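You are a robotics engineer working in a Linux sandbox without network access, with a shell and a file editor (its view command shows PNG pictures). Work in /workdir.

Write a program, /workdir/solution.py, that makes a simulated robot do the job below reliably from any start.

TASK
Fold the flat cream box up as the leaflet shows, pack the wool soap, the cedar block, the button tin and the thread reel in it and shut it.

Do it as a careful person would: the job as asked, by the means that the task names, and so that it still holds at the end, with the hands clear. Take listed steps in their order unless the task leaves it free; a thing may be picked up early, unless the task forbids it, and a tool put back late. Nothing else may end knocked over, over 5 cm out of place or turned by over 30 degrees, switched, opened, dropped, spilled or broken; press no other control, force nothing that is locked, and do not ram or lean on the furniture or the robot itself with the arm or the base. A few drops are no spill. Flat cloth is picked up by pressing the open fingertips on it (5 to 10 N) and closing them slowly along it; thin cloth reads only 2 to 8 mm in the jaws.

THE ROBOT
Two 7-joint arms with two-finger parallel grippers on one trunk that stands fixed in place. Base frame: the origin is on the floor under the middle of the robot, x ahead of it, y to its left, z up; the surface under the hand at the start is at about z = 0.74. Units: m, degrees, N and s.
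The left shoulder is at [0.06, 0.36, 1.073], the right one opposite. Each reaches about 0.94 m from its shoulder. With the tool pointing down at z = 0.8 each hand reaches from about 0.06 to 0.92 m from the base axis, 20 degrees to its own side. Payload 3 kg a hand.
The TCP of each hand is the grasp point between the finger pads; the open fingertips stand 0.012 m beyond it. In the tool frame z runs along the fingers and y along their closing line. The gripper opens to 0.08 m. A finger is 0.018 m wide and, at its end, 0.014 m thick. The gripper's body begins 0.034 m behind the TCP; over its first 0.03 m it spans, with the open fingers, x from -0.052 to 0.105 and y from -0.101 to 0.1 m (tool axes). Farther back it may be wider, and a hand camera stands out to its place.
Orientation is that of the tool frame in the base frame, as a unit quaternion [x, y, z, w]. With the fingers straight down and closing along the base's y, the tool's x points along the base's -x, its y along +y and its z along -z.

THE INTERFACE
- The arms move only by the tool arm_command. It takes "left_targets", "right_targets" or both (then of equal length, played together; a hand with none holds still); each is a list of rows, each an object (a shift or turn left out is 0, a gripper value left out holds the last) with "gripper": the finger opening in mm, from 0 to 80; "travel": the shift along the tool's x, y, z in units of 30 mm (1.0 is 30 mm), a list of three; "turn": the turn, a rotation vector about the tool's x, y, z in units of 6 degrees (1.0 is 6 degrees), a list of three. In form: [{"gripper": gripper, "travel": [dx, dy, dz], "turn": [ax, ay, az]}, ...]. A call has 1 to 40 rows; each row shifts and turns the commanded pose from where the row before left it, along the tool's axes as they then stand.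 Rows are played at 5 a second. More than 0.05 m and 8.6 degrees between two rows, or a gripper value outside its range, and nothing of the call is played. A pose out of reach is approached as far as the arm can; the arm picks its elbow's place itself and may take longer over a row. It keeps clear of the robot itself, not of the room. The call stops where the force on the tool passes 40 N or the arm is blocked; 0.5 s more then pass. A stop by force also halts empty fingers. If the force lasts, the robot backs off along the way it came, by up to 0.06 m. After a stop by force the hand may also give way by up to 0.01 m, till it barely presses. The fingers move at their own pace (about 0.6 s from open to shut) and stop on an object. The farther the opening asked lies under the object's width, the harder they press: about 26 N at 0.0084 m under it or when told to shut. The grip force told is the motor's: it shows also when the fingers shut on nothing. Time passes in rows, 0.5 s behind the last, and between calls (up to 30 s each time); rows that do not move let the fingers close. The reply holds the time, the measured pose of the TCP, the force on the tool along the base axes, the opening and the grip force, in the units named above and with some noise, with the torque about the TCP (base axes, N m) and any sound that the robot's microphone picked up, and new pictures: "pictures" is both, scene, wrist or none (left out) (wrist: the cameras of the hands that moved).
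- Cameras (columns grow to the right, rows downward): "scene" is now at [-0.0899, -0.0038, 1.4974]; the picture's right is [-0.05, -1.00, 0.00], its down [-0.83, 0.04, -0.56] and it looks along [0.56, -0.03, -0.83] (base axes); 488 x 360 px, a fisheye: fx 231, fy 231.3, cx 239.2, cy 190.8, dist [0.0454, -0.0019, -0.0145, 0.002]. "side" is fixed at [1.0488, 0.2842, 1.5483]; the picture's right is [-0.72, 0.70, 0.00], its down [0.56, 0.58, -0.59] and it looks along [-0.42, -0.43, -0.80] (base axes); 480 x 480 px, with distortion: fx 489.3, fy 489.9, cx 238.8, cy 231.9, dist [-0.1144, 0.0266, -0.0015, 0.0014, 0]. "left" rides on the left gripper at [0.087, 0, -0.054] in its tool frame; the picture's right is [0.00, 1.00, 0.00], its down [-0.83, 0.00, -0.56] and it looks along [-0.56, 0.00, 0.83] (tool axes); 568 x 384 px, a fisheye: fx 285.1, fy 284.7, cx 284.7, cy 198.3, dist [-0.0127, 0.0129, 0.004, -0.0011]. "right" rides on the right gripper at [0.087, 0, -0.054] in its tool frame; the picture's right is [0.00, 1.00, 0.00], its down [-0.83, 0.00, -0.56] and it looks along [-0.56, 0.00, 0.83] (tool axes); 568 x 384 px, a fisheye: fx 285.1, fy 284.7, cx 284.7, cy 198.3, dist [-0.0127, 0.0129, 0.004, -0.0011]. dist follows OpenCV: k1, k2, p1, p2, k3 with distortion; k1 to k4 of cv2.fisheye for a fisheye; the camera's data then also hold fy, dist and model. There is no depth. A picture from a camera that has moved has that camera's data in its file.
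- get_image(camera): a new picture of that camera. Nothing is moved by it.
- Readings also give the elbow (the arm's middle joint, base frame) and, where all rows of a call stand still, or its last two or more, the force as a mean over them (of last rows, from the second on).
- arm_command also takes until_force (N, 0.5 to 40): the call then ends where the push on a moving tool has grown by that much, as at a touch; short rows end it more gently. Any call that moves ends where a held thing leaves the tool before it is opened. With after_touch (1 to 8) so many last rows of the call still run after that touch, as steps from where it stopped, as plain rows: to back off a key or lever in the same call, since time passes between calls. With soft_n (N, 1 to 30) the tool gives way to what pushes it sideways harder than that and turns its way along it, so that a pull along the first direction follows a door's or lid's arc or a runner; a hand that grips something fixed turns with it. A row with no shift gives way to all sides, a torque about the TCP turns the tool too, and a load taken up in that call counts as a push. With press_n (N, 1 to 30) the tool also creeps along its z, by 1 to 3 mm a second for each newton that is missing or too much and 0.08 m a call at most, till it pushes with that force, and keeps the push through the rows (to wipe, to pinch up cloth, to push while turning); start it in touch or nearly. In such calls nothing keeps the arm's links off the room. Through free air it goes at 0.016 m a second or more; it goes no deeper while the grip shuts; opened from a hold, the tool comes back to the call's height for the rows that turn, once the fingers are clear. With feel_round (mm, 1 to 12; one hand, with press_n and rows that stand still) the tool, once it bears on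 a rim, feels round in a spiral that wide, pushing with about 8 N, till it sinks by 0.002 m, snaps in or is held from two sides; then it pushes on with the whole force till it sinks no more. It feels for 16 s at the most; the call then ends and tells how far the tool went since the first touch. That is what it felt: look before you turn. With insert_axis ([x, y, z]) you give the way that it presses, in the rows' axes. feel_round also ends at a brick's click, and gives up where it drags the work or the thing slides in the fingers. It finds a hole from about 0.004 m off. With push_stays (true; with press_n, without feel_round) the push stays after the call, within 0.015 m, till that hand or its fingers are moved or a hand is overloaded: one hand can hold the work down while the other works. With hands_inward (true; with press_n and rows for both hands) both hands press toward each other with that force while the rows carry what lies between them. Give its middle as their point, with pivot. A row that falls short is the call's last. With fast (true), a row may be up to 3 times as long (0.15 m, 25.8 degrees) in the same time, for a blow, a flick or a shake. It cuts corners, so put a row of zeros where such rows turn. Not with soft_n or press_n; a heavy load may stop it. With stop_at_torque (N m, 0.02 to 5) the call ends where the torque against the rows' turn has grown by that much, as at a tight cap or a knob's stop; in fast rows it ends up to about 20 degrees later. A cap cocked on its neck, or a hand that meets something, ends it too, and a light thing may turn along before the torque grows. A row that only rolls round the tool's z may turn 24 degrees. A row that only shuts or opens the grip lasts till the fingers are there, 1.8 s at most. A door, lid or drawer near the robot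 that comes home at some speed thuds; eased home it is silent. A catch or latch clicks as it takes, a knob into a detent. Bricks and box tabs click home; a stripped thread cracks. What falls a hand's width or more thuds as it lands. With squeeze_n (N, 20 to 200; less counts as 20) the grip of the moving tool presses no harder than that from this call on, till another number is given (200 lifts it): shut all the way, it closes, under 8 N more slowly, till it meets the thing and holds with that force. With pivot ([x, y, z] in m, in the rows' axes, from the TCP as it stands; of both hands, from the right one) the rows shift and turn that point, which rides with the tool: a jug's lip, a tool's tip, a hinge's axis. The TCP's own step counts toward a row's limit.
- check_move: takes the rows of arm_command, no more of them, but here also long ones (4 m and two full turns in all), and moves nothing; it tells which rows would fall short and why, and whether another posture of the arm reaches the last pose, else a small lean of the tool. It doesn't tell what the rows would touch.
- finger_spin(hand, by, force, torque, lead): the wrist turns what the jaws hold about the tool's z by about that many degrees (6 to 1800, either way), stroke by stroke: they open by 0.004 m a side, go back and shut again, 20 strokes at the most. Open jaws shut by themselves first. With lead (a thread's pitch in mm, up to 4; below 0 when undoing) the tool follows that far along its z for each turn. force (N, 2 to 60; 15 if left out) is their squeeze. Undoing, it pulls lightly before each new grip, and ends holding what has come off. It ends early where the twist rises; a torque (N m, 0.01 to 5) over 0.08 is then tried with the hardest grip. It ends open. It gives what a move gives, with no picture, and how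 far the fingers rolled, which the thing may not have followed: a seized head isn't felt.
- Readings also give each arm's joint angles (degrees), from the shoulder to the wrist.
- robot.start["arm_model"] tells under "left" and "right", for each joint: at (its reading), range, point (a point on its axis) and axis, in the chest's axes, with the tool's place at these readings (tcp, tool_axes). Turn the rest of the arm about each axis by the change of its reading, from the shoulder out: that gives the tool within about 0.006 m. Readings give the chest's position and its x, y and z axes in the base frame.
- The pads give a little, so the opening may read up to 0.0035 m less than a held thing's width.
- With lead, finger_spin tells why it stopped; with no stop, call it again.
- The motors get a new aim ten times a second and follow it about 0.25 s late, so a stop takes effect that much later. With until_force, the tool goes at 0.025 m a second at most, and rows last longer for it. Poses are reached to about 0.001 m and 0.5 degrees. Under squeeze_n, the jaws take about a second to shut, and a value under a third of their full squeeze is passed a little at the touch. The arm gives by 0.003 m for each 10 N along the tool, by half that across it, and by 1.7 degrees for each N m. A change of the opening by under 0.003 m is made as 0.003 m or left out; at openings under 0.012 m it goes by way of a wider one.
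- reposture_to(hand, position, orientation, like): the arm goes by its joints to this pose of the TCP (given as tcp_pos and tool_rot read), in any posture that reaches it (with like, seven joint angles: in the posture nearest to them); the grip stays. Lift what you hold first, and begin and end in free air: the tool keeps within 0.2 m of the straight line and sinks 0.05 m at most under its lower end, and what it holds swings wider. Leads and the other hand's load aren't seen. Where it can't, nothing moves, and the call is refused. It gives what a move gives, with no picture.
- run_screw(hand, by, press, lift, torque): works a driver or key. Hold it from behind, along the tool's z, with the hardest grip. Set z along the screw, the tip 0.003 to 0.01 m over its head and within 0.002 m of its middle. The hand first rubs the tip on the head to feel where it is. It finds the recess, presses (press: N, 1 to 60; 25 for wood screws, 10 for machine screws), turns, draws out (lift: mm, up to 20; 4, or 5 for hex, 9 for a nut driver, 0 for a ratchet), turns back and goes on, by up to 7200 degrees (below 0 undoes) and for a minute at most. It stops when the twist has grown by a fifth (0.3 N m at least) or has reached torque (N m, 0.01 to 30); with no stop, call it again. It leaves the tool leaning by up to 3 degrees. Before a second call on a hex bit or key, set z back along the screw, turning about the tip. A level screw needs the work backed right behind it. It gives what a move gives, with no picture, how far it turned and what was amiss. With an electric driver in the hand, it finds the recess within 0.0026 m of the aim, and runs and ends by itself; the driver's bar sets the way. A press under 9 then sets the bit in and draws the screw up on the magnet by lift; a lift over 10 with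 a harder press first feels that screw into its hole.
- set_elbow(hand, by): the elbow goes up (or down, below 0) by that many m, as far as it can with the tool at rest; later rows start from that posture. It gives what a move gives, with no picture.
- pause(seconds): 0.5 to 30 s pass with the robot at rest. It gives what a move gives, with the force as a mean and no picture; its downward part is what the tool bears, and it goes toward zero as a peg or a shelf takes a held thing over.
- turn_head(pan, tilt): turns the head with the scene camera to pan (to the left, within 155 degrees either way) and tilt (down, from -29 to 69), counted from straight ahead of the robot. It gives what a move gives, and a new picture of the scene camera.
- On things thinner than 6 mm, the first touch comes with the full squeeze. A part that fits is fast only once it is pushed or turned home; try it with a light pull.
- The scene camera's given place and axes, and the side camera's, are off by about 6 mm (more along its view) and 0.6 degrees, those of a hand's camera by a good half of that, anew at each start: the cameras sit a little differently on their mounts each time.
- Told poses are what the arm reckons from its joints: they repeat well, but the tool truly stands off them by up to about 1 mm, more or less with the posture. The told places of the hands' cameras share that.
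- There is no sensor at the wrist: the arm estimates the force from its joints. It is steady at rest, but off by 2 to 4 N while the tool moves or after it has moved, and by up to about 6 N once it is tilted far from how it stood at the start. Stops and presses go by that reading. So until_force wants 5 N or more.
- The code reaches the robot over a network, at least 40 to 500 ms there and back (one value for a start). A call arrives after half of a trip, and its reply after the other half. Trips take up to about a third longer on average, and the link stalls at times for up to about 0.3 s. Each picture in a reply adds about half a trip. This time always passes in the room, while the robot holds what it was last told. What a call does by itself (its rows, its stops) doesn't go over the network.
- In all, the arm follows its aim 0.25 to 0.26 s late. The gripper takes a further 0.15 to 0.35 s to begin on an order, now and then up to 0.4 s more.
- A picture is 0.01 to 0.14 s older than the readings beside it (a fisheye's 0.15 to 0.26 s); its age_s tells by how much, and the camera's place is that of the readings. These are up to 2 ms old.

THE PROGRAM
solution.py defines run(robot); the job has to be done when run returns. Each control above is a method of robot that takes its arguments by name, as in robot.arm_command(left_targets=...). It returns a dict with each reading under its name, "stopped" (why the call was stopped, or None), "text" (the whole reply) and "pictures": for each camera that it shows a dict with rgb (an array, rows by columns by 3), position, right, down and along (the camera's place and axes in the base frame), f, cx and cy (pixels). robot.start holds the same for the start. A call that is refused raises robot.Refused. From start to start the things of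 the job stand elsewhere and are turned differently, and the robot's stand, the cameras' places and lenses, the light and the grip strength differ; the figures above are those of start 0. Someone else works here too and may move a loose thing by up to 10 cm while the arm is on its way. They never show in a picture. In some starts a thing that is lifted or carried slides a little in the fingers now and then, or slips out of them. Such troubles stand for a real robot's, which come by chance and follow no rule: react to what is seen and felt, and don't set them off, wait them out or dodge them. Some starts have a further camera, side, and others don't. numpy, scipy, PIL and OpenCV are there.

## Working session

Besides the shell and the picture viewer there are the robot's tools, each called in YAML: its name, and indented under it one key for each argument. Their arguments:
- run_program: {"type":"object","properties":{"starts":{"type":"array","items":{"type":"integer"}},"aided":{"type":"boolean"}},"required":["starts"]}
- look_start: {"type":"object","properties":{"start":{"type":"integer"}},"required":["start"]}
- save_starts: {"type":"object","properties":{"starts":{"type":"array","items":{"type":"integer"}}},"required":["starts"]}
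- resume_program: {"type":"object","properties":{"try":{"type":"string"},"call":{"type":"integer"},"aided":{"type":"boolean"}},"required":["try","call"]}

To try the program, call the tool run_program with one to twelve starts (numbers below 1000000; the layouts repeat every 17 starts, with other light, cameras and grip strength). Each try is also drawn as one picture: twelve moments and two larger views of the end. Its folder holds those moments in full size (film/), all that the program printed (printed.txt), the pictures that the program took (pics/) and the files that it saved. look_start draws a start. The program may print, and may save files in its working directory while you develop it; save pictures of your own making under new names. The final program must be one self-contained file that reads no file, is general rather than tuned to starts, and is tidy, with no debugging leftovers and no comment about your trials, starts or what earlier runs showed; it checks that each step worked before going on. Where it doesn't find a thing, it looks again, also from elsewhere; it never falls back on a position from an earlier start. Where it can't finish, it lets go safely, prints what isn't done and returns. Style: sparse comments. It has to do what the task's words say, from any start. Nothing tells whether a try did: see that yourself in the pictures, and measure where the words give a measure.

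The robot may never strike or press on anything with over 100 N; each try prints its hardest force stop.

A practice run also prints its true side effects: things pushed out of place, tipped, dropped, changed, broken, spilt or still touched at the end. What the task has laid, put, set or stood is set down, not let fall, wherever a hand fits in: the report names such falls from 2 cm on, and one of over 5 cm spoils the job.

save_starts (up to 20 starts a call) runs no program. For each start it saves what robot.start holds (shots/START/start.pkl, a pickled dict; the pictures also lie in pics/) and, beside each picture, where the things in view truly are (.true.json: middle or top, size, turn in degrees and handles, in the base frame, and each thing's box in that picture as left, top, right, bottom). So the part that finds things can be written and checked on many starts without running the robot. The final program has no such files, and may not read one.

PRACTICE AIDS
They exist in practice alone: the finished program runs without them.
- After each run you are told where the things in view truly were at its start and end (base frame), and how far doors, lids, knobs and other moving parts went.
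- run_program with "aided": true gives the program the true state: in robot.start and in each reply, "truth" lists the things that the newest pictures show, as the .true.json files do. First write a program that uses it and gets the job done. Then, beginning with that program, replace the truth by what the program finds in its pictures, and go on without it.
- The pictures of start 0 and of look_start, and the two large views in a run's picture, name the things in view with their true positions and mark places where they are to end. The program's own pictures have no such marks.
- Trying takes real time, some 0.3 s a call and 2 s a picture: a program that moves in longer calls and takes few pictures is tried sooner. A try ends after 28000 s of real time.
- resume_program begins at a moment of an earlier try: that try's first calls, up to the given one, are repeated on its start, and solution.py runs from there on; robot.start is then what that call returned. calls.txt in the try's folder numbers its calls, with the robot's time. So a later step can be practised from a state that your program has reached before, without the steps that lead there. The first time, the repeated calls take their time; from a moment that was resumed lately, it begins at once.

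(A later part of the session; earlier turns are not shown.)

```bash
cd /workdir/new; ./lg; head -34 ../runs/096*/trace.txt | cut -c1-180
```

```text
=== runs/096_start17
  look 212 ag=0.78 at [579.   54.9 740. ] 180.6 err [-0.   0.9] -0.4 front=50(49) rim=83(56) inner=28(57)
## dbg_front call 212 t 373.6
   STOP 255 stopped in row 2 (left hand): the force on the tool passed its limit at 44 N (the readings are from after the 
rolling the front wall: stopped in row 2 (left hand): the force on the tool passed its limit at 44 N (the readings are from after the stop); the commanded pose is now the measured one
  look 268 ag=0.24 at [574.3  57.3 740. ] 179.3 err [  2.3 -11.7] 7.3 front=28(51) rim=69(28) inner=30(66)
  look 268 ag=0.69 at [572.3  69.8 740. ] 172.5 err [0.3 0.8] 0.5 front=48(51) rim=58(28) inner=43(66)
   STOP 326 stopped in row 3 (left hand): the force on the tool passed its limit at 48 N (the readings are from after the 
rolling the front wall: stopped in row 3 (left hand): the force on the tool passed its limit at 48 N (the readings are from after the stop); the commanded pose is now the measured one
  look 339 ag=0.34 at [566.7  74.8 740. ] 167.8 err [ 0.7 -3.2] 2.8 front=33(42) rim=57(28) inner=51(66) Lfe=90(86)
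  look 339 ag=0.70 at [566.2  78.3 740. ] 164.6 err [0.2 0.3] -0.4 front=35(42) rim=69(28) inner=43(66) Lfe=90(86)
   STOP 397 stopped in row 3 (left hand): the force on the tool passed its limit at 48 N (the readings are from after the 
rolling the front wall: stopped in row 3 (left hand): the force on the tool passed its limit at 48 N (the readings are from after the stop); the commanded pose is now the measured one
  look 410 ag=0.22 at [564.5  79.9 740. ] 163.5 err [  7.5 -11.1] 4.5 front=35(42) rim=51(28) inner=43(66) Lfe=90(86)
  look 410 ag=0.24 at [256.1 -78.8 740. ] 175.1 err [-300.9 -169.8] 16.1 front=83(42) rim=8(28) inner=-1(66) Lfe=90(86)
  look 410 ag=0.36 at [560.5  92.  740. ] 158.1 err [3.5 1. ] -0.9 front=47(42) rim=60(28) inner=27(66) Lfe=90(86)
f(b); mark(b,f.__name__)
    ~^^^
  File "solution.py", line 1386, in fold_front
    persist(bench, 'rolling the front wall', -30, creases, rolled, action, 8)
    ~~~~~~~^^^^^^^^^^^^^^^^^^^^^^^^^^^^^^^^^^^^^^^^^^^^^^^^^^^^^^^^^^^^^^^^^^
  File "solution.py", line 1200, in persist
    bench.look(focus, creases if count else ())
    ~~~~~~~~~~^^^^^^^^^^^^^^^^^^^^^^^^^^^^^^^^^
  File "solution.py", line 848, in look
    self.find_box(yaws)
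    ~~~~~~~~~~~~~^^^^^^
  File "solution.py", line 791, in find_box
    raise Failed('the box is not to be seen')
<run_path>.Failed: the box is not to be seen
21:55:07
210 374 fly<look L[0.1 -130.4 172.5] lag[0.1 -0.3 -0.5] F[-2 0 1] g80 R[0.1 70.3 173 ] lag[0.1 0.3 0 ] F[-1 0 -0] g80 e-287
213 377 come_down<pin R[0.1 44.4 61 ] lag[0 -0.3 -0.2] F[-1 -1 0] g0 e-317 | [0 0.9] 0 inner=57
216 380 come_down<pin R[-0.5 44 14.1] lag[-0.5 -0.7 -0.1] F[0 -1 2] g0 e-310 | [0 0.9] 0 inner=57
219 382 pin<action R[0.6 43.5 6.4] lag[-1.2 -1.1 9.6] F[4 3 22] g0 e-308 | [0 0.9] 0 inner=57
222 386 come_down<gather L[0.3 -77.4 93.6] lag[0.3 -0.1 1.1] F[-2 0 0] g58 r F[3 2 21] e-308 | [-1 0.9] 0 inner=57 rim=56
225 389 come_down<gather L[0.4 -76.6 45.4] lag[0.4 0.7 -0.1] F[-1 0 3] g58 r F[3 2 21] e-308 | [-1 -0.1] 0 inner=57 rim=56
228 391 gather<action L[-0.1 -76.8 37.7] lag[-0.1 0.5 0.2] F[-1 1 0] g58 r F[3 2 22] e-308 | [-1 -0.1] 0 inner=57 rim=56
231 393 gather<action L[0 -67.5 38.2] lag[0 0.4 0.5] F[-2 -2 1] g50 r F[1 0 20] e-308 | [-1 -0.1] 0 front=52 inner=57 rim=56
234 394 gather<action L[0.2 -61.9 35.7] lag[0.2 -0.1 -0.6] F[-1 -2 -0] g43 r F[1 -1 21] e-308 | [-1 -0.1] 0 front=66 inner=57 rim=56
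237 396 gather<action L[0.2 -59.9 34.1] lag[0.2 0.2 -0.4] F[-3 -5 2] g40 r F[1 1 21] e-308 | [-1 -0.1] 0 front=70 inner=75 rim=40
240 398 roll<action R[0.1 112.3 76.5] lag[0.2 -0.9 0 ] F[-1 1 -0] g0 e-362 | [-1 4.9] 0 front=63 inner=80 Lfe=87 rim=42
243 400 roll<action L[-0.1 -58.2 32.9] lag[0 0.8 -0.1] F[-2 0 2] g37 e-362 | [-1 2.9] 0 front=71 inner=100 Lfe=93 Rfe=94 rim=27
246 402 roll<action L[-0.3 -57.4 29.8] lag[-0.2 0.1 3.8] F[2 -3 12] g36 e-362 | [-2 3.9] 0 front=72 inner=102 Lfe=93 Rfe=95 rim=25
249 403 roll<action L[-1.8 -55.9 29.3] lag[-1.7 0.1 10.3] F[4 -5 26] g36 e-362 | [-3 4.9] 0 front=74 inner=110 rim=16
252 404 roll<action L[-1.9 -55.3 28.5] lag[-1.8 0.7 15.5] F[7 -5 36] g35 e-362 | [-3 4.9] 0 front=75 inner=113 Lside=91 rim=13
255 406 roll<action L[-3 -55.8 28.4] lag[0 0 0] F[0 -1 6] g35 e-362 | [-4 4.9] 0 front=75 inner=113 Lside=91 rim=14
258 407 ease_off<attempt L[-2.5 -55.2 31 ] lag[0.5 0.6 -1.4] F[-2 -1 1] g35 R[-0.3 111.1 79.9] lag[0 -1.1 -0.6] F[0 0 1] g0 e-362 | [-4 4.9] 0 front=75 inner=113 Lside=91 rim=14
261 409 fly<look L[-1.9 -54.9 137.8] lag[1.1 0.9 -0.2] F[-2 0 -0] g35 R[-0.1 110.8 138.8] lag[0.2 -1.4 -0.3] F[-1 1 -0] g0 e-365 | [-3 -0.1] 0 front=58 inner=113 Lside=90 Rfe=88 ri
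264 413 fly<look L[0.8 -129.3 171.9] lag[0.8 0.7 -1.1] F[-2 -1 1] g80 R[0 68.8 172.9] lag[0 -1.1 -0.1] F[0 0 1] g80 e-296 | [6.8 -14.2] -9 inner=66 Rfe=88 rim=28
269 418 come_down<pin R[-0.6 44.9 61.5] lag[-0.6 0.2 0.2] F[0 1 1] g0 e-310 | [0.2 0.9] 0 front=51 inner=66 Rfe=88
272 421 come_down<pin R[1.1 44.7 13.7] lag[1.1 0 -0.5] F[-1 0 1] g0 e-300 | [0.2 0.9] 0 front=51 inner=66 Rfe=88
275 423 pin<action R[0.9 44.9 6.3] lag[-0.7 -0.1 9.5] F[4 3 21] g0 e-297 | [-0.8 0.7] 0 front=51 inner=66 Rfe=88
278 427 come_down<gather L[0.1 -78.9 91.8] lag[0.1 -0.6 0.2] F[-1 -2 3] g58 r F[2 1 20] e-297 | [-0.8 0.7] 0 front=51 inner=66 Rfe=88 rim=28
281 430 come_down<gather L[-0.5 -77.6 45.4] lag[-0.5 0.7 0.8] F[-1 -2 1] g58 r F[2 2 21] e-297 | [-0.7 -0.3] 0 front=51 inner=66 Rfe=88 rim=28
284 432 gather<action L[-0.1 -77.4 37.1] lag[-0.1 0.9 0.5] F[-1 2 2] g58 r F[2 2 21] e-297 | [-0.7 -0.3] 0 front=51 inner=66 Rfe=88 rim=28
287 433 gather<action L[-0.4 -67.3 38.8] lag[-0.4 0.6 1.1] F[-1 -3 1] g50 r F[2 1 21] e-297 | [-0.7 -0.3] 1 front=52 inner=66 Rfe=88 rim=28
290 435 gather<action L[0 -61.7 37 ] lag[0 0.2 0.7] F[-2 -3 1] g43 r F[2 2 21] e-297 | [-0.7 -0.3] 1 front=66 inner=66 Rfe=88 rim=29
293 437 gather<action L[0.6 -60 34.7] lag[0.5 0.1 0.3] F[0 -3 2] g40 r F[2 2 21] e-297 | [-0.7 -0.3] 0 front=70 inner=74 rim=23
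296 440 roll<action R[1.6 114.4 76 ] lag[1.4 -0.1 -0.3] F[-1 -1 0] g0 e-357 | [-2 9.7] 1 front=54 inner=83 rim=29
299 441 roll<action L[-0.6 -58.2 33.4] lag[-0.6 0.9 0.4] F[0 0 1] g38 e-357 | [-2.1 10.7] 1 front=56 inner=90 Lfe=93 rim=33
302 443 roll<action L[-0.7 -56.9 26.7] lag[-0.7 0.5 0.7] F[-1 0 1] g38 e-357 | [-2.4 12.6] 1 front=58 inner=94 Lfe=94 rim=30
305 444 roll<action L[-1.3 -56.8 25.9] lag[-1.3 -0.8 6.9] F[2 -3 13] g37 e-357 | [-2.6 14.6] 1 front=57 inner=96 Lfe=93 rim=30
308 446 roll<action L[-1.3 -56.8 25.8] lag[-1.3 -0.8 12.8] F[7 -5 27] g37 e-357 | [-2.6 14.6] 1 front=57 inner=96 Lfe=93 Rfe=88 rim=30
311 447 roll<action L[-2.4 -56.5 23.6] lag[-2.3 -0.6 15.6] F[9 -8 35] g37 e-357 | [-3.6 14.5] 1 front=57 inner=97 Lfe=93 rim=29
```

```bash
cd /workdir/new; wc -l *.py; cat bld; cat extra.py; cat dbg.py; cat lg
```

```text
   17 c1.py
   23 c2.py
   18 c3.py
   16 c4.py
    6 c5.py
   22 chk_col.py
   83 dbg.py
    4 ed.py
    2 extra.py
    9 o1.py
   15 o2.py
   32 off.py
   62 p0_math.py
  169 p1_arms.py
  130 p2_model.py
  164 p3_eyes.py
  198 p4_find.py
  170 p5_bench.py
  198 p6_move.py
  314 p7_fold.py
  168 p8_shut.py
    6 r1.py
   23 t1.py
   21 vt.py
 1870 total
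#!/usr/bin/env python3
# bld [last]  |  bld RUN CALL first [last]
import sys,glob,zlib,base64,os,py_compile
os.chdir('/workdir/new'); a=sys.argv[1:]
s=''.join(open(f).read() for f in sorted(glob.glob('p[0-9]_*.py'))+['dbg.py']+glob.glob('extra.py'))
if len(a)>=3:
    f=glob.glob(f'/workdir/runs/{a[0]}_*/state_{a[1]}.pkl')[0]
    s+='SAVED=%r\ndef run(robot): drive(robot,STAGES,SAVED,%s,%r,%r)\n'%(base64.b64encode(zlib.compress(open(f,'rb').read())).decode(),a[1],a[2],a[3] if len(a)>3 else None)
else: s+='def run(robot): drive(robot,STAGES,last=%r)\n'%(a[0] if a else None)
open('../solution.py','w').write(s); py_compile.compile('../solution.py',doraise=True)
def dbg_front(b): b.look(-30,{'front wall': (0, 93), 'rim': (0, 100), 'inner wall': (0, 110)}); PICS[0]=['left','right']
STAGES=[s for _,s in STEPS]; STAGES.insert(4,dbg_front)
import pickle, builtins, time, traceback, base64, os
np.set_printoptions(precision=1, suppress=True, linewidth=200)
def print(*a):
    with open('log.txt','a') as f: builtins.print(*a,file=f)
class Spy:
    def __init__(s,r): s.r=r; s.start=r.start; s.Refused=r.Refused; s.n=0; s.T={}; s.clock=0; s.fresh={}
    def __getattr__(s,k):
        def f(**a):
            rep=getattr(s.r,k)(**a); s.n+=1; s.clock=rep.get('clock',s.clock)
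            if k!='get_image' and k!='check_move': s.fresh={}
            for t in rep.get('truth') or []: s.T[t['name']]=t; s.fresh[t['name']]=t
            if rep.get('stopped') and ('until_force' not in a or 'held' in rep['stopped']): print('   STOP',s.n,rep['stopped'][:110])
            for l in rep['text'].split('\n'):
                if 'out of reach' in l or l.startswith('heard'): print('   NOTE',s.n,l[:160])
            return rep
        return f
def short(n): return n.replace('right ','R').replace('left ','L').replace('front ear','fe').replace('back ear','be').replace(' wall','')
def tname(n): return n[15:].replace('lid wing','wing').replace('lid flap','flap').replace('wall top','rim')
def state(b):
    d=dict(model=b.arms.model,focus=b.focus,fixes=b.fixes,woods=b.woods,box=vars(b.box),table=b.table and {k:(np.minimum(v,255).astype(np.uint8) if k=='free' else v) for k,v in vars(b.table).items()},things=[(t.place,t.yaw) for t in b.things])
    return d
def restore(b,d):
    b.fixes,b.woods=d['fixes'],d['woods']; b.box=Box(**d['box']); b.table=Table.__new__(Table); vars(b.table).update(d['table'])
    for t,(p,y) in zip(b.things,d['things']): t.place,t.yaw=p,y
def mark(b,tag):
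    print('##',tag,'call',b.robot.n,'t',b.robot.clock,*(['table near %.0f left %.0f foot %.0f'%(b.table.near,b.table.left,b.table.foot(600))] if tag=='survey' else [])); pickle.dump(state(b),open('state_%d.pkl'%b.robot.n,'wb'))
_look=Bench.look; _measure=Bench.measure
def measure(s,views,guess,creases):
    box=_measure(s,views,guess,creases); T=s.robot.fresh; t=T.get('flat cream box')
    pickle.dump(dict(views=[(v.camera,v.picture) for v in views],hands=[s.arms.pose(h)+(s.arms.opening(h),) for h in HANDS],state=state(s),creases=creases,truth=T),open('look_%03d.pkl'%s.robot.n,'wb'))
    msg='  look %d ag=%.2f at %s %.1f'%(s.robot.n,agreement(views,box,s.solids()),box.origin,box.yaw)
    A={tname(n):t['now'] for n,t in T.items() if 'now' in t}
    if t: msg+=' err %s %.1f'%(box.origin[:2]-1000*vec(*t['centre'][:2]),wrap(box.yaw-t['yaw']))
    for n,a in box.angles.items():
        if n in creases or abs(a-A.get(n,a))>3.5: msg+=' %s=%.0f'%(short(n),a)+('(%.0f)'%A[n] if n in A else '')
    print(msg); return box
Bench.measure=measure
_carry=carry
def carry(bench,thing,goal,grasp,route):
    p=thing.place.copy(); _carry(bench,thing,goal,grasp,route); t=bench.robot.fresh.get(thing.name)
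    print('  carry',bench.robot.n,thing.name,grasp.hand,'turn',grasp.turn,'tilt',grasp.tilt,'lift %.0f'%(route[0][0][2]-740),len(route),p[:2],'->',goal[:2],'off',(thing.place-goal)[:2],'err',t and ((thing.place-1000*vec(*t['centre']))[:2],round(wrap(thing.yaw-t['yaw'],180)*(not thing.round)),t['tilt']))

def drive(robot,stages,saved=None,n=0,first=None,last=None):
    r=Spy(robot)
    if saved:
        import zlib
        d=pickle.loads(zlib.decompress(base64.b64decode(saved))); r.n=n; r.start=dict(r.pause(seconds=0.5),arm_model=d['model'])
    b=BENCH[0]=Bench(r)
    if saved: restore(b,d); b.focus=d['focus']
    names=[f.__name__ for f in stages]
    try:
        for f in stages[names.index(first) if first else 0:names.index(last)+1 if last else None]:
            f(b); mark(b,f.__name__)
        if not last: ease_off(b); b.fly(IDLE); print('ALL DONE')
    except Exception: print(traceback.format_exc()[-600:])
    return b
_play=Arms.play; SPLIT=[0]; BENCH=[None]; PICS=[None]
def trace(a,paths,tag=''):
    b=BENCH[0]; import sys; f=sys._getframe(2); names=[]
    while f and len(names)<2:
        if f.f_code.co_name not in ('go','both','play','<dictcomp>','<listcomp>'): names.append(f.f_code.co_name)
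        f=f.f_back
    s='%d %.0f %s '%(a.robot.n,a.robot.clock,'<'.join(names))
    for h in HANDS:
        p,R=a.pose(h); F=a.force(h)@b.box.axes
        if h in paths: s+=' %s%s lag%s F%s g%.0f'%(h[0].upper(),b.box.local(p+R[:,2]*12),a.lag(h)@b.box.axes,F.round(),a.opening(h))
        elif np.linalg.norm(F)>8: s+=' %s F%s'%(h[0],F.round())
        if np.linalg.norm(F)>9 and p[2]>850: print('   AIRFORCE',a.robot.n,names,h,p,a.force(h),a.reply[h+'_elbow'])
    s+=' e%.0f'%(1000*a.reply['right_elbow'][1])
    if PICS[0]:
        for c in PICS[0]: a.robot.get_image(camera=c)
        T=a.robot.fresh; t=T.get('flat cream box')
        if t: s+=' | %s %.0f'%(b.box.local(1000*vec(*t['centre']))[:2],wrap(t['yaw']-b.box.yaw))
        s+=' '+' '.join('%s=%.0f'%(short(tname(n)),t['now']) for n,t in sorted(T.items()) if 'now' in t and abs(t['now']-b.box.angles[tname(n)])>2.5)
    with open('trace.txt','a') as f: builtins.print(re.sub(r'\.(?=[ \]])','',re.sub(r'(?<=[ \[]) +','',s)).replace('-0 ','0 '),file=f)
def play(a,paths,carrying=False,**o):
    n=max(map(len,paths.values())); k=SPLIT[0] if SPLIT[0] and 'until_force' not in o and min(p[-1][0][2] for p in paths.values())<830 else n
    paths={h:p+[p[-1][:2]]*(n-len(p)) for h,p in paths.items()}
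    for i in range(0,n,k):
        try: r=_play(a,{h:p[i:i+k] for h,p in paths.items()},carrying,**o)
        finally: trace(a,paths)
    return r
Arms.play=play
#!/bin/bash
# lg [n runs] [grep]
cd /workdir; for d in $(ls -dt runs/*|head -${1:-1}|tac); do echo "=== $d"; grep -E "${2:-.}" $d/log.txt | cut -c1-${3:-200}; done; date +%T
```

```bash
cd /workdir/new; cat p0_math.py p1_arms.py p2_model.py
```

```text
"""Folds the flat mailer box, packs four things into it and shuts it.

Lengths are in mm and angles in degrees. A pose is (position, rotation matrix).
The box frame lies under the middle of the box's floor, with y toward the lid.
"""
import re

import cv2
import numpy as np
from scipy.optimize import minimize
from scipy.spatial.transform import Rotation

X, Y, Z = np.eye(3)
HANDS = ('left', 'right')
OUTWARD = {'left': Y, 'right': -Y}


class Failed(Exception):
    """A step did not work; it may be tried again."""


def vec(*parts):
    return np.array(parts, float)


def unit(v):
    return np.asarray(v, float) / np.linalg.norm(v)


def cs(deg):
    return vec(np.cos(np.radians(deg)), np.sin(np.radians(deg)))


def wrap(deg, period=360):
    return (deg + period / 2) % period - period / 2


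def rot(axis, deg):
    return cv2.Rodrigues(unit(axis) * np.radians(deg))[0]


def lean(toward, deg):
    return rot(np.cross(Z, toward), deg)


def upright(camera):
    """Tool axes with the fingers down and the hand's camera on the given side."""
    return np.column_stack([unit(camera), np.cross(-Z, unit(camera)), -Z])


def up(pose, height):
    return pose[0] + height * Z, pose[1]


def line(a, b, step, swing=8):
    """Poses from a to b, at most step mm and swing degrees apart; b may bring an opening."""
    turn = Rotation.from_matrix(a[1].T @ b[1]).as_rotvec()
    n = max(1, int(np.ceil(max(np.linalg.norm(b[0] - a[0]) / step, np.degrees(np.linalg.norm(turn)) / swing))))
    return [(a[0] + (b[0] - a[0]) * k / n, a[1] @ cv2.Rodrigues(turn * k / n)[0]) + (tuple(b[2:]) if k == 1 else ())
            for k in range(1, n + 1)]


# ---------------------------------------------------------------- arms

TIP = 12.0
FINGER = 12.8
JOINT_STIFFNESS = vec(4500, 4500, 3500, 3500, 2000, 2000, 2000)
CAMERA_PLACE = vec(87, 0, -54)
SHOULDER = {h: vec(60, 0, 1073) + 360 * OUTWARD[h] for h in HANDS}


def hand_blocks(opening):
    """The hand as blocks in its tool frame: (block, axis, low or high)."""
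    a = opening / 2
    return vec((-9, 9, a, a + 12, -6, 12), (-10.5, 10.5, a + 4, a + 26, -34, -6),
               (-9, 9, -a - 12, -a, -6, 12), (-10.5, 10.5, -a - 26, -a - 4, -34, -6),
               (-21, 21, -100, 100, -55, -34), (-31, 31, -104, 104, -100, -55), (-52, -28, -17, 17, -83, -45),
               (-42, 42, -42, 42, -290, -107), (-30, 30, -95, 95, -160, -107),
               (25, 75, -6, 6, -95, -68), (66, 109, -17, 17, -92, -50)).reshape(-1, 3, 2)


def hand_points(opening):
    grids = [np.meshgrid(*[np.linspace(lo, hi, max(2, int((hi - lo) / 12) + 1)) for lo, hi in block])
             for block in hand_blocks(opening)]
    return np.vstack([np.stack(grid, -1).reshape(-1, 3) for grid in grids])


def hand_gap(a, b):
    """Distance between two hands, each given as (position, rotation, opening)."""
    gaps = []
    for one, other in ((a, b), (b, a)):
        points = (hand_points(one[2]) @ one[1].T + one[0] - other[0]) @ other[1]
        blocks = hand_blocks(other[2])
        d = np.maximum(blocks[None, :, :, 0] - points[:, None], points[:, None] - blocks[None, :, :, 1])
        gaps.append((np.linalg.norm(np.maximum(d, 0), axis=2) + np.minimum(d.max(2), 0)).min())
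    return min(gaps)


def leeway(poses):
    """How much room the arms have at these poses: short of their reach, and clear of each other."""
    wrists = {h: pose[0] - 207 * pose[1][:, 2] for h, pose in poses.items()}
    room = []
    for h, pose in poses.items():
        arm, along = SHOULDER[h] - wrists[h], pose[1][:, 2]
        room.append(712 - np.linalg.norm(arm - 88 * unit(arm - arm @ along * along)))
        for other in set(poses) - {h}:
            apart = (wrists[other] - wrists[h])[:2]
            room.append(np.linalg.norm(apart - np.clip(apart @ arm[:2] / (arm[:2] @ arm[:2]), 0, 1) * arm[:2]) - 160)
    return min(room)


def bearing(h, R):
    """How far the hand is turned from having its camera outward, away from the robot being negative."""
    camera = R[:, 0]
    return np.degrees(np.arctan2(-camera[0], OUTWARD[h] @ camera))


class Arms:
    """Plays paths of base-frame poses and keeps track of what was commanded."""

    def __init__(self, robot):
        self.robot = robot
        self.reply = robot.start
        self.model = robot.start['arm_model']
        self.aim = {h: self.pose(h) for h in HANDS}

    def pose(self, h):
        return (1000 * vec(*self.reply[h + '_tcp_pos']), Rotation.from_quat(self.reply[h + '_tool_rot']).as_matrix())

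    def opening(self, h):
        return 1000 * self.reply[h + '_opening']

    def force(self, h):
        return vec(*self.reply[h + '_force'])

    def lag(self, h):
        return self.pose(h)[0] - self.aim[h][0]

    def rows(self, h, poses):
        (p, R), rows = self.aim[h], []
        for q, Q, *opening in poses:
            rows.append({'travel': (R.T @ (q - p) / 30).tolist(),
                         'turn': (np.degrees(Rotation.from_matrix(R.T @ Q).as_rotvec()) / 6).tolist()})
            if opening:
                rows[-1]['gripper'] = float(np.clip(opening[0], 0, 80))
            p, R = q, Q
        return rows

    def path(self, h, way, step=40, start=None):
        """Rows through the way's poses; wide turns go round by the side that the wrist allows."""
        poses, a = [], start or self.aim[h]
        for b in way:
            turns = bearing(h, a[1]), bearing(h, b[1])
            if np.ptp(turns) > 150:
                middle = (a[0] + b[0]) / 2, upright(rot(Z, np.mean(turns) * OUTWARD[h][1]) @ OUTWARD[h])
                poses += line(a, middle, step)
                a = middle
            poses += line(a, b, step)
            a = b
        return poses

    def check_gap(self, paths):
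        n = len(next(iter(paths.values())))
        opening = {h: self.opening(h) for h in HANDS}
        for i in range(n):
            now = {h: paths[h][i] if h in paths else self.pose(h) for h in HANDS}
            opening.update({h: now[h][2] for h in HANDS if len(now[h]) > 2})
            if (n - 1 - i) % 2 == 0 and np.linalg.norm(now['left'][0] - now['right'][0]) < 260:
                if hand_gap(*[now[h][:2] + (opening[h],) for h in HANDS]) < -1:
                    raise Failed('the hands would meet')

    def play(self, paths, carrying=False, **options):
        """Plays both hands' rows together; tells whether it ended at a touch."""
        n = max(map(len, paths.values()))
        paths = {h: poses + [poses[-1][:2]] * (n - len(poses)) for h, poses in paths.items()}
        self.check_gap(paths)
        done = 0
        while done < n:
            part = {h: poses[done:done + 40] for h, poses in paths.items()}
            self.reply = self.robot.arm_command(**{h + '_targets': self.rows(h, part[h]) for h in part}, **options)
            stop = self.reply['stopped']
            if not stop and 'out of reach' not in self.reply['text']:
                self.aim.update({h: part[h][-1][:2] for h in part})
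                done += 40
                continue
            self.aim.update({h: self.pose(h) for h in part})
            if stop and 'until_force' in options:
                return True
            row = re.search(r'row (\d+)', stop or '')
            if carrying or not row or 'held thing' not in stop:
                raise Failed(stop or 'a pose is out of reach')
            done += int(row.group(1))
            if done < n:
                rest = {h: line(self.aim[h], poses[done], 10) + poses[done + 1:] for h, poses in paths.items()}
                return self.play(rest, **options)
        return False

    def go(self, h, *way, step=40, grip=None, **options):
        poses = self.path(h, way, step)
        if grip is not None:
            poses[0] = poses[0][:2] + (grip,)
        return self.play({h: poses}, **options)

    def both(self, ways, step=40, **options):
        return self.play({h: self.path(h, way, step) for h, way in ways.items()}, **options)

    def settle(self, hands):
        """In free air the hands are where they were sent; this takes out what adds up over many rows."""
        self.aim.update({h: (self.pose(h)[0], self.aim[h][1]) for h in hands})

    def wait(self, seconds):
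        self.reply = self.robot.pause(seconds=seconds)

    def jacobian(self, h):
        model, R, t, axes, points = self.model[h], np.eye(3), np.zeros(3), [], []
        for axis, point, turn in zip(model['axis'], model['point'], vec(*self.reply[h + '_joint angles']) - model['at']):
            axes.append(R @ axis)
            points.append(R @ point + t)
            S = rot(axes[-1], turn)
            R, t = S @ R, S @ (t - points[-1]) + points[-1]
        tcp = R @ model['tcp'] + t
        return np.array([np.r_[np.cross(a, tcp - p), a] for a, p in zip(axes, points)]).T

    def loaded(self, h, pose, force):
        """The pose to command so that the tool stands at pose while force acts on it."""
        (p, R), J = pose[:2], self.jacobian(h)
        give = J @ (J[:3].T @ force / JOINT_STIFFNESS)
        flex = R @ (vec(0.15, 0.15, 0.3) * (R.T @ force))
        return (p - 1000 * give[:3] - flex, cv2.Rodrigues(-give[3:])[0] @ R) + tuple(pose[2:])


# ---------------------------------------------------------------- the box

CARD = 3.0
SIDE_X, SIDE_HEIGHT, EAR_Y = 81.4, 38.1, 63.2
FRONT_Y, FRONT_HEIGHT, RIM_WIDTH, INNER_HEIGHT = -66.6, 38.9, 6.9, 37.1
BACK_Y, BACK_HEIGHT, LID_LENGTH, FLAP_HEIGHT = 66.6, 39.0, 122.9, 30.7
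WING_X, WING_HEIGHT = 76.9, 30.1
LID_Y = BACK_Y + BACK_HEIGHT
FLAP_Y = LID_Y + LID_LENGTH
RIM_Y = FRONT_Y - FRONT_HEIGHT
INNER_Y = RIM_Y - RIM_WIDTH
SIDES = {1: 'right', -1: 'left'}
TRAY = {'front wall': 89.3, 'rim': 82, 'inner wall': 97, 'right front ear': 89.5, 'left front ear': 89.5}


class Panel:
    """A convex piece of the flat blank, hinged to its parent at a distance along out."""

    def __init__(self, name, parent, out, distance, outline):
        self.name, self.parent, self.out = name, parent, out
        self.hinge, self.axis = distance * out + CARD / 2 * Z, np.cross(out, Z)
        corners = np.c_[np.array(outline, float), np.zeros(len(outline))]
        self.corners = corners if np.cross(corners[1] - corners[0], corners[2] - corners[1])[2] > 0 else corners[::-1]
        self.edges = list(zip(self.corners, np.roll(self.corners, -1, 0)))
        self.normals = np.array([unit(np.cross(b - a, Z)) for a, b in self.edges] + [Z, -Z])
        self.limits = np.r_[(self.normals[:-2] * self.corners).sum(1), CARD, 0]

    def joins(self, point):
        return abs((point - self.hinge) @ self.out) < 0.01 and (self.normals @ point < self.limits + 1).all()


def make_panels():
    def whole(*half):
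        return list(half) + [(-x, y) for x, y in half[::-1]]

    panels = [Panel('floor', None, Y, 0, whole((SIDE_X, FRONT_Y), (SIDE_X, BACK_Y))),
              Panel('front wall', 'floor', -Y, -FRONT_Y, whole((82.3, FRONT_Y), (82.3, RIM_Y))),
              Panel('rim', 'front wall', -Y, -RIM_Y, whole((78.3, RIM_Y), (78.3, INNER_Y))),
              Panel('inner wall', 'rim', -Y, -INNER_Y, whole((78.3, INNER_Y), (75, INNER_Y - INNER_HEIGHT))),
              Panel('back wall', 'floor', Y, BACK_Y, whole((81, BACK_Y), (81, LID_Y))),
              Panel('lid', 'back wall', Y, LID_Y, whole((WING_X, LID_Y), (WING_X, FLAP_Y))),
              Panel('flap', 'lid', Y, FLAP_Y, whole((71.7, FLAP_Y), (60, FLAP_Y + FLAP_HEIGHT)))]
    top, tip, edge = SIDE_X + SIDE_HEIGHT, WING_X + WING_HEIGHT, INNER_Y - INNER_HEIGHT
    for s, side in SIDES.items():
        panels.append(Panel(side + ' tab', 'inner wall', -Y, -edge,
                            vec((26.5, edge), (28.5, edge - 3), (60, edge - 3), (62, edge)) * (s, 1)))
        panels.append(Panel(side + ' side', 'floor', s * X, SIDE_X,
                            vec((SIDE_X, -EAR_Y), (top, -EAR_Y), (top, EAR_Y), (SIDE_X, EAR_Y)) * (s, 1)))
        for e, end, y in ((1, ' back', 110.7), (-1, ' front', 113.8)):
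            panels.append(Panel(side + end + ' ear', side + ' side', e * Y, EAR_Y,
                                vec((84, EAR_Y), (117.5, EAR_Y), (117.5, y - 20), (107.5, y), (84, y)) * (s, e)))
        panels.append(Panel(side + ' wing', 'lid', s * X, WING_X,
                            vec((WING_X, 112), (90, 117.5), (100, 129.5), (tip, 146), (tip, 210.5), (WING_X, 222)) * (s, 1)))
    return panels


PANELS = make_panels()
NAMES = [panel.name for panel in PANELS]


def edge_samples():
    """Rows of point, direction out of the panel, face normal, panel number, and whether it is a crease."""
    rows = []
    for k, panel in enumerate(PANELS[1:], 1):
        for (a, b), out in zip(panel.edges, panel.normals):
            crease = panel.joins((a + b) / 2)
            n = int(np.linalg.norm(b - a) / 5)
            for t in (np.arange(n) + 1) / (n + 1):
                point = a + t * (b - a)
                if any(child.parent == panel.name and child.joins(point) for child in PANELS):
                    continue
                rows.append(np.r_[point + 1.4 * crease * out, out, -Z, k, crease])
                if not crease:
                    rows.append(np.r_[point + CARD * Z, out, Z, k, 0])
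    return np.array(rows)


def carries(parent, name):
    return name is not None and (name == parent or carries(parent, PANELS[NAMES.index(name)].parent))


EDGES = edge_samples()
EDGE_PANEL = EDGES[:, 9].astype(int)
CARRIED = {name: np.array([carries(name, other) for other in NAMES]) for name in NAMES}


class Box:
    """Where the box stands and how far each crease is folded."""

    def __init__(self, origin, yaw, angles=None):
        self.origin, self.yaw = vec(*origin), yaw
        self.angles = dict(angles or dict.fromkeys(NAMES[1:], 0.0))

    def but(self, shift=0, turn=0, angles=()):
        return Box(self.origin + shift, self.yaw + turn, {**self.angles, **dict(angles)})

    @property
    def axes(self):
        return rot(Z, self.yaw)

    def world(self, points):
        return self.origin + np.asarray(points, float) @ self.axes.T

    def local(self, points):
        return (points - self.origin) @ self.axes

    def pose(self, point, R, tool_point=TIP * Z):
        """The tool's pose with a point of it at a place, all given in the box frame."""
        return self.world(point - R @ tool_point), self.axes @ R

    def frames(self):
        frames = {'floor': (self.axes, self.origin)}
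        for panel in PANELS[1:]:
            (R, t), S = frames[panel.parent], rot(panel.axis, self.angles[panel.name])
            frames[panel.name] = R @ S, t + R @ (panel.hinge - S @ panel.hinge)
        return [frames[name] for name in NAMES]

    def corners(self):
        return [panel.corners @ R.T + t for panel, (R, t) in zip(PANELS, self.frames())]

    def solids(self):
        return [(panel.normals @ R.T, panel.limits + panel.normals @ R.T @ t - 0.6)
                for panel, (R, t) in zip(PANELS, self.frames())]

    def edges(self):
        R, t = (np.array(part)[EDGE_PANEL] for part in zip(*self.frames()))
        point, out, face = (np.einsum('nij,nj->ni', R, EDGES[:, k:k + 3]) for k in (0, 3, 6))
        return point + t, out, face
```

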